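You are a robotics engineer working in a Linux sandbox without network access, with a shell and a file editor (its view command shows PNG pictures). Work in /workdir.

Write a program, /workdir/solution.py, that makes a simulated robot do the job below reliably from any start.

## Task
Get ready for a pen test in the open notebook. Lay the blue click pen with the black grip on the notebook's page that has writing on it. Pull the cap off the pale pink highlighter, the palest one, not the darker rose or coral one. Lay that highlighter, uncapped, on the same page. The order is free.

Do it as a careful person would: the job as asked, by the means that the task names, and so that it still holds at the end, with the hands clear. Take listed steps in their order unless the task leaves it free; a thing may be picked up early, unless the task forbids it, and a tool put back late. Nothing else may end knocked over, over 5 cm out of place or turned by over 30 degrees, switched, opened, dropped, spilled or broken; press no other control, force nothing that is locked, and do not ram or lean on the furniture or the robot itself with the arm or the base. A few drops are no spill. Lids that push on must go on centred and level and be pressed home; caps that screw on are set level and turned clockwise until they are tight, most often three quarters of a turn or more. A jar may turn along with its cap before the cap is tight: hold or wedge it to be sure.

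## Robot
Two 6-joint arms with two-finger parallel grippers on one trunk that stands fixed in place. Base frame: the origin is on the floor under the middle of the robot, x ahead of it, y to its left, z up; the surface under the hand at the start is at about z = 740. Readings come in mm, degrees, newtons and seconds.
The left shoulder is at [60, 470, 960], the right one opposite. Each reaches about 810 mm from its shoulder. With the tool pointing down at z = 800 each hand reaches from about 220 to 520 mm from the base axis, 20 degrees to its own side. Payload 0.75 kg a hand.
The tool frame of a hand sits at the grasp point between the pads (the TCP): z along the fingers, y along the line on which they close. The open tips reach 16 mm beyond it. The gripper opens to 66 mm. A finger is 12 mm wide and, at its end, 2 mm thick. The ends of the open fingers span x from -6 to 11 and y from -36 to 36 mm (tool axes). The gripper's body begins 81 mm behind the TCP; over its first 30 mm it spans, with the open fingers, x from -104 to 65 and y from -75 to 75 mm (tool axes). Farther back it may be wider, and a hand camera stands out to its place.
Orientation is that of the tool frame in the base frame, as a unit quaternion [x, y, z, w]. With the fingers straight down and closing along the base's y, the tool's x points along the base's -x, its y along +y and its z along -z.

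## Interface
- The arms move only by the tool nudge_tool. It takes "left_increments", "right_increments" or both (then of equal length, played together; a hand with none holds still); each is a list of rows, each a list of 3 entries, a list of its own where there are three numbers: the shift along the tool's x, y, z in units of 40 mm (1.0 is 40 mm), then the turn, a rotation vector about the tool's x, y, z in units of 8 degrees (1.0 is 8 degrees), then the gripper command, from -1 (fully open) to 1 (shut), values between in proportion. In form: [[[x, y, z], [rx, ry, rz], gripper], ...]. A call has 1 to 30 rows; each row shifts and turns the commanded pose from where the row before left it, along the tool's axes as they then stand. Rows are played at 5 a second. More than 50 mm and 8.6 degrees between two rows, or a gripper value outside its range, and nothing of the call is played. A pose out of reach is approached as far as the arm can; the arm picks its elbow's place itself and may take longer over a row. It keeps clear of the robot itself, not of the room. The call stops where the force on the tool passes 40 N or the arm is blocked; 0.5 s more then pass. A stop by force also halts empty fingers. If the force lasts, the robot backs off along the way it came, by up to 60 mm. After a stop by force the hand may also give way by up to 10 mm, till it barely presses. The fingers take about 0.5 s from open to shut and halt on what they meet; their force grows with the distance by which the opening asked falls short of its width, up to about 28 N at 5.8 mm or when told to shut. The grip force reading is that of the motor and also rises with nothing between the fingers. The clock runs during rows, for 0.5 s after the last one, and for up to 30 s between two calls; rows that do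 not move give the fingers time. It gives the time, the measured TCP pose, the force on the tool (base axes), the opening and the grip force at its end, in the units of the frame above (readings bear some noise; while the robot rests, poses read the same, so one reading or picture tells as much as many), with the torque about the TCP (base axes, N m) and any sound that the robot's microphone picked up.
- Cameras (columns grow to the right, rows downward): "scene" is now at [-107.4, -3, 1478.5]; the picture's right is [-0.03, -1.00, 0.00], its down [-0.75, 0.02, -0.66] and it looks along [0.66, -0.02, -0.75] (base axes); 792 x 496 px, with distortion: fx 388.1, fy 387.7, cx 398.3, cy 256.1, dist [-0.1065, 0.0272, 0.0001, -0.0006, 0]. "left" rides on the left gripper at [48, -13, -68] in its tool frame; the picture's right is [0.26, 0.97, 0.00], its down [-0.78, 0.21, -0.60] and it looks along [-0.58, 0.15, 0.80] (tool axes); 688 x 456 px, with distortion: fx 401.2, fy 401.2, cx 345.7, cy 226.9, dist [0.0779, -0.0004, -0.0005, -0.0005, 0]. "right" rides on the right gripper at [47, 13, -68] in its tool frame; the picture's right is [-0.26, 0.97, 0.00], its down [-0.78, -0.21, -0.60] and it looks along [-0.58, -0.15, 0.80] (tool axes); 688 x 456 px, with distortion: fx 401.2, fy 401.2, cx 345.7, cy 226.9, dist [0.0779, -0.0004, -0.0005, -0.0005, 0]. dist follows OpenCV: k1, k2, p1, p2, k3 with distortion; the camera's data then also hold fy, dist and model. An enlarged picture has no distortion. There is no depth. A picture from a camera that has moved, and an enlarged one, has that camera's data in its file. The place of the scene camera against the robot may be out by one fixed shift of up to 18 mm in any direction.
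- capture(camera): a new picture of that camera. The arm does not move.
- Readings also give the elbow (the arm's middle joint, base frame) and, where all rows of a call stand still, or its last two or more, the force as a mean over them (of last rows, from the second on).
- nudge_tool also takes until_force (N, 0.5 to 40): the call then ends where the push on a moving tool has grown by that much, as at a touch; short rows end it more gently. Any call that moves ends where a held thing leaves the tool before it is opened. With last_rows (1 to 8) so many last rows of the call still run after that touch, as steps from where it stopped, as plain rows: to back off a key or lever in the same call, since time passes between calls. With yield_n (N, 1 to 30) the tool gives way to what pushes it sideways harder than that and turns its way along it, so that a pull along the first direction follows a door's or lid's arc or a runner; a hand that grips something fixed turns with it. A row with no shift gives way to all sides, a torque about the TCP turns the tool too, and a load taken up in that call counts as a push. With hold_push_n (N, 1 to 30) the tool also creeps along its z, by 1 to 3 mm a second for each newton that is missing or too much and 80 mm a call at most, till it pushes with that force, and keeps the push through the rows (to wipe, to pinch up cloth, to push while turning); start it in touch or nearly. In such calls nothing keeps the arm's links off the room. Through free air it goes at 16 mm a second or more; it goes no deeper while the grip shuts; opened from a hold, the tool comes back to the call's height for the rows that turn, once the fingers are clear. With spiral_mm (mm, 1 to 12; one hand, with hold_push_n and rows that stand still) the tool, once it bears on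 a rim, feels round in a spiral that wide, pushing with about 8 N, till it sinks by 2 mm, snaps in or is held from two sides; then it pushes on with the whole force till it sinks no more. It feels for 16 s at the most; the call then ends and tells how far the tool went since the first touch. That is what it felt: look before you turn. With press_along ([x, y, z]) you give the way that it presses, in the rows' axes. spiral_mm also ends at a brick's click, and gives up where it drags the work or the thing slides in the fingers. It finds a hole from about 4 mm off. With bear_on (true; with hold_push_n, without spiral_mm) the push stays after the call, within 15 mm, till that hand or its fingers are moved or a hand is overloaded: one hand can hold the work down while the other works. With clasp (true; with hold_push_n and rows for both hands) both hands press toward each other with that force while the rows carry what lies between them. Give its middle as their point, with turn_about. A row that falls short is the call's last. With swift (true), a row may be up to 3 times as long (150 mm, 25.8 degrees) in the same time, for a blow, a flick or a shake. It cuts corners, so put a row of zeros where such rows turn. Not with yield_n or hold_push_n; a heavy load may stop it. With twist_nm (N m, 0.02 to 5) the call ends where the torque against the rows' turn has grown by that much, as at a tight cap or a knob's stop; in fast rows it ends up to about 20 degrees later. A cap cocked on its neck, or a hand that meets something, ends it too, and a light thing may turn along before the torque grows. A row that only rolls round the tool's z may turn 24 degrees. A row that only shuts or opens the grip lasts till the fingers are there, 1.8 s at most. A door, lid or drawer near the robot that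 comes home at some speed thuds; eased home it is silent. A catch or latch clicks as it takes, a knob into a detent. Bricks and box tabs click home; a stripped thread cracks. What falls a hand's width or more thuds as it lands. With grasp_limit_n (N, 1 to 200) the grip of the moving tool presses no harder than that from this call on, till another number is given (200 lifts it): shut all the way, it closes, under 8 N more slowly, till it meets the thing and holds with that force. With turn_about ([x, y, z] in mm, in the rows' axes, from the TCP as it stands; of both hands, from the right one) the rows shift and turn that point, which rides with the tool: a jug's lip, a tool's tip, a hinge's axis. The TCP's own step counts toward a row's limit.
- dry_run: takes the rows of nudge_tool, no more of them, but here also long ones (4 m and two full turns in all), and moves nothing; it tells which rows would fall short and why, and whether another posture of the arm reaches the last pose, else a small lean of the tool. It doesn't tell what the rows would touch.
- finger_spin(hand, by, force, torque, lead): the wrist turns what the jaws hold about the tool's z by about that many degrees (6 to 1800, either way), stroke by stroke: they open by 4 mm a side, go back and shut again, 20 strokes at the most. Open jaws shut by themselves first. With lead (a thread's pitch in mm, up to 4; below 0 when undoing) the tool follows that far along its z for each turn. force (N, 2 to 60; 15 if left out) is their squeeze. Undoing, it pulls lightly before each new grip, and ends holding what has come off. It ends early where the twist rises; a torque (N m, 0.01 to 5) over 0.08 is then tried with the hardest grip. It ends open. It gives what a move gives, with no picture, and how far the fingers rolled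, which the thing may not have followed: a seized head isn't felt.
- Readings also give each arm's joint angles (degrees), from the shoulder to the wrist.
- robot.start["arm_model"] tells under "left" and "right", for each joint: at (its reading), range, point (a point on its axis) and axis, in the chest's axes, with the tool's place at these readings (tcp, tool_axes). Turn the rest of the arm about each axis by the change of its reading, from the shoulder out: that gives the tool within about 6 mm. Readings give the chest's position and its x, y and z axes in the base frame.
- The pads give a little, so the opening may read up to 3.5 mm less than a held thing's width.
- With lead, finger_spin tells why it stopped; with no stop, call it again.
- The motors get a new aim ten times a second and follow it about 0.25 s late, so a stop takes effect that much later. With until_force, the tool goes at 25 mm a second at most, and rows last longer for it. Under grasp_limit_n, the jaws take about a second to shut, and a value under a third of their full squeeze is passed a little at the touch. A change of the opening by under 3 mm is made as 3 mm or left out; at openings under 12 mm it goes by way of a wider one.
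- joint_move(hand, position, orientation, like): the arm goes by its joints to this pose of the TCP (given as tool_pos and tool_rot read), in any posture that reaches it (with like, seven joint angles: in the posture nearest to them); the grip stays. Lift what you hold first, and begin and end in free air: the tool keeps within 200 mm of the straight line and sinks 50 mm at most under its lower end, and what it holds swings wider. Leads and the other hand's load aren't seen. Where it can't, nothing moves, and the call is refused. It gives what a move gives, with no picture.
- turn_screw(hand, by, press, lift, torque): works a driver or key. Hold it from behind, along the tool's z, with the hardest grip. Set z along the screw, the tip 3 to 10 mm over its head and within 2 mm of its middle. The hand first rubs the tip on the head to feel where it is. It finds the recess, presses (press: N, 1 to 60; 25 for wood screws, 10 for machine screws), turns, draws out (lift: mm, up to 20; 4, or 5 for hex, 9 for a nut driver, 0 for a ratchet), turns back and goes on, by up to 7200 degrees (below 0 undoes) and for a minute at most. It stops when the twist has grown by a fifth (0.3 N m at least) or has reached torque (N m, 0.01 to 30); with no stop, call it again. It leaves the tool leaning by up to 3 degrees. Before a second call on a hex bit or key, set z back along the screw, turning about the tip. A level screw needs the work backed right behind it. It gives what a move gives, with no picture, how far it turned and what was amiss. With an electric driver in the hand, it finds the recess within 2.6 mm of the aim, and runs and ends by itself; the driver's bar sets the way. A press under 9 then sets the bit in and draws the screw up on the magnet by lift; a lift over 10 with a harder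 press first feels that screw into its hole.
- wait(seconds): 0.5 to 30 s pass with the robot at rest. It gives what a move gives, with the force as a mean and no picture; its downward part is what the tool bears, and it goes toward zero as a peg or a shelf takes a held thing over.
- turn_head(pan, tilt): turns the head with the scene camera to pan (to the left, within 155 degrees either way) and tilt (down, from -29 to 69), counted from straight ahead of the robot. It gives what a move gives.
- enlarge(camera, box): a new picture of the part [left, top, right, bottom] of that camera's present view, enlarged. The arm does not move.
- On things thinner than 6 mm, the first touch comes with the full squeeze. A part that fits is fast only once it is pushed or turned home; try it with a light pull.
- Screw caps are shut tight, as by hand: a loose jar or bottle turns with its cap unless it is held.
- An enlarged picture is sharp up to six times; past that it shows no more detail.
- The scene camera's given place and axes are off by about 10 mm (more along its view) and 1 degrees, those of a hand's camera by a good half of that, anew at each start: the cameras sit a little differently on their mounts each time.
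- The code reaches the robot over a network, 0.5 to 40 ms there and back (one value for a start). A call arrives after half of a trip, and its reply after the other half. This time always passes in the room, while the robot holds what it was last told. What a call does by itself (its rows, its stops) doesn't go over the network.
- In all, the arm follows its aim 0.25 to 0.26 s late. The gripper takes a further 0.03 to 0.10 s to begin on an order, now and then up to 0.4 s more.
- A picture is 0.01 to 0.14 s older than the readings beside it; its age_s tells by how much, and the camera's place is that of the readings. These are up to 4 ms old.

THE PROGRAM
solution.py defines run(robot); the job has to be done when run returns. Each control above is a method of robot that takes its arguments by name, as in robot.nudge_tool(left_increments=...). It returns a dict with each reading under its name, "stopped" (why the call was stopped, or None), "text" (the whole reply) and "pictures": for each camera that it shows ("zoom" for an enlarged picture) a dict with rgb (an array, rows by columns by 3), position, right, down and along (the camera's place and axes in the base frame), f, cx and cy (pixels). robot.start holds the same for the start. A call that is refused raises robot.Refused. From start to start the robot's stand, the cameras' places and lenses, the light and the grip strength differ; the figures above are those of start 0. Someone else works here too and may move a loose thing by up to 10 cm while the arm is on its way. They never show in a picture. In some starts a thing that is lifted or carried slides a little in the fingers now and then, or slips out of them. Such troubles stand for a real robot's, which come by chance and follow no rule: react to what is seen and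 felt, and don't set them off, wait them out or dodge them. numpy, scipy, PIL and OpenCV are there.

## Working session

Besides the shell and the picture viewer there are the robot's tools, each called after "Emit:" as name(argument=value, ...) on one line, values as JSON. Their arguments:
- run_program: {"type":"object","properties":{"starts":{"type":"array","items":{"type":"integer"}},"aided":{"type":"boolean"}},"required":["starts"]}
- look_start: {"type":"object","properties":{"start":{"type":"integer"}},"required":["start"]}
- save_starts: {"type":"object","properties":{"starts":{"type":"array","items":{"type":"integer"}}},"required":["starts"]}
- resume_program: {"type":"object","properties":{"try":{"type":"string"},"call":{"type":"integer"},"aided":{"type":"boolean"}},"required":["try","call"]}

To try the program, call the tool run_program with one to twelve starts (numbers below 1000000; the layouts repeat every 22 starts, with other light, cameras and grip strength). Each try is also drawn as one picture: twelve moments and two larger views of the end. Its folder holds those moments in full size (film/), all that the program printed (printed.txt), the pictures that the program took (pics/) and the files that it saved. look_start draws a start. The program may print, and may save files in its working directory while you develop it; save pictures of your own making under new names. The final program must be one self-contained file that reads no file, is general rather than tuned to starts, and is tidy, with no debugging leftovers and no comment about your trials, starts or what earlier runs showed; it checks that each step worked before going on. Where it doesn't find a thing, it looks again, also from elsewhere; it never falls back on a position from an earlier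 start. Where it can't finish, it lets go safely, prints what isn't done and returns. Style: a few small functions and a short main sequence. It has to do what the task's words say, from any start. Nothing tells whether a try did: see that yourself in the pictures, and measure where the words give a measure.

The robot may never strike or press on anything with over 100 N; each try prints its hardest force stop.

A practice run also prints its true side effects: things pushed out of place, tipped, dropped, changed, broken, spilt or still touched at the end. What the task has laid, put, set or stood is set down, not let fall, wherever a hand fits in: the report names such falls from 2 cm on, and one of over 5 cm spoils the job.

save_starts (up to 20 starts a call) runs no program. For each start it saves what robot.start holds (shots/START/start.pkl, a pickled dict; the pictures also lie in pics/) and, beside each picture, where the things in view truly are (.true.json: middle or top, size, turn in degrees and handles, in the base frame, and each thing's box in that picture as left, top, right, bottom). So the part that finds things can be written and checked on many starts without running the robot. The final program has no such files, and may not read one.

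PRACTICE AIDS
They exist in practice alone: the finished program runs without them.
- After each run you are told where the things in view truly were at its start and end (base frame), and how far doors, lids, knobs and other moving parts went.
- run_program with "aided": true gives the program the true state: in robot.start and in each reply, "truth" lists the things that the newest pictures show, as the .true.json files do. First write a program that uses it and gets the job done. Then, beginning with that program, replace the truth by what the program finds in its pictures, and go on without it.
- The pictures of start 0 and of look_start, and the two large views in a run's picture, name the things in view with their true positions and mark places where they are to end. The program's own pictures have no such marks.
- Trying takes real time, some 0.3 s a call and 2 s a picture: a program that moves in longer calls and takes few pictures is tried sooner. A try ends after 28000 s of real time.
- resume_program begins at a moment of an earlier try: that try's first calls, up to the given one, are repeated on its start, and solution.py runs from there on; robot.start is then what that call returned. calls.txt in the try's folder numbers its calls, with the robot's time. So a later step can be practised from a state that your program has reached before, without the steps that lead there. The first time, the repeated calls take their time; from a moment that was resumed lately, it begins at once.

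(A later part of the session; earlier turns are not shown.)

View /tmp/g.png

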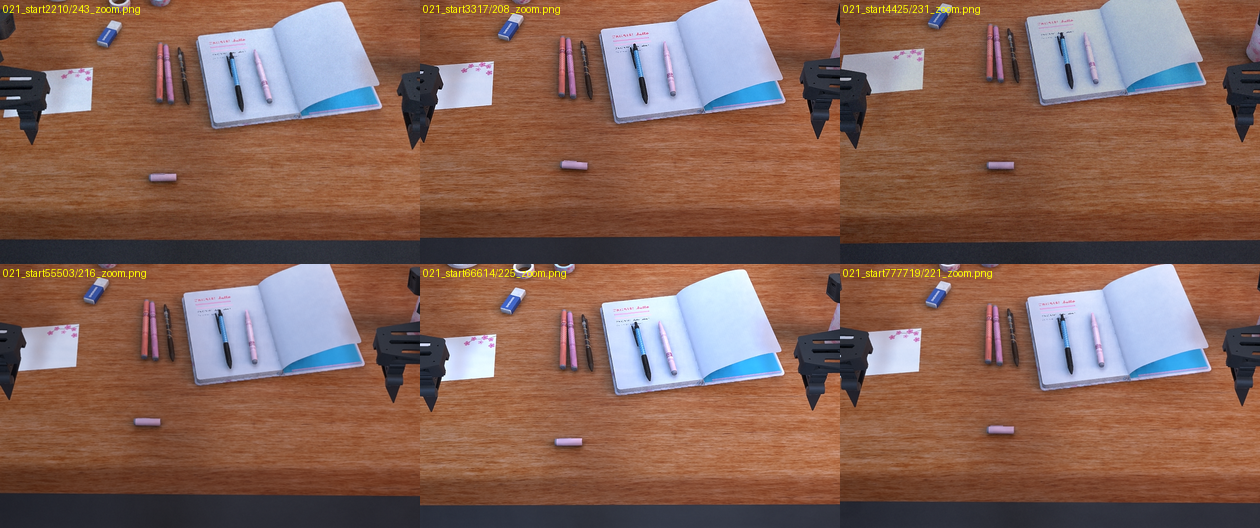

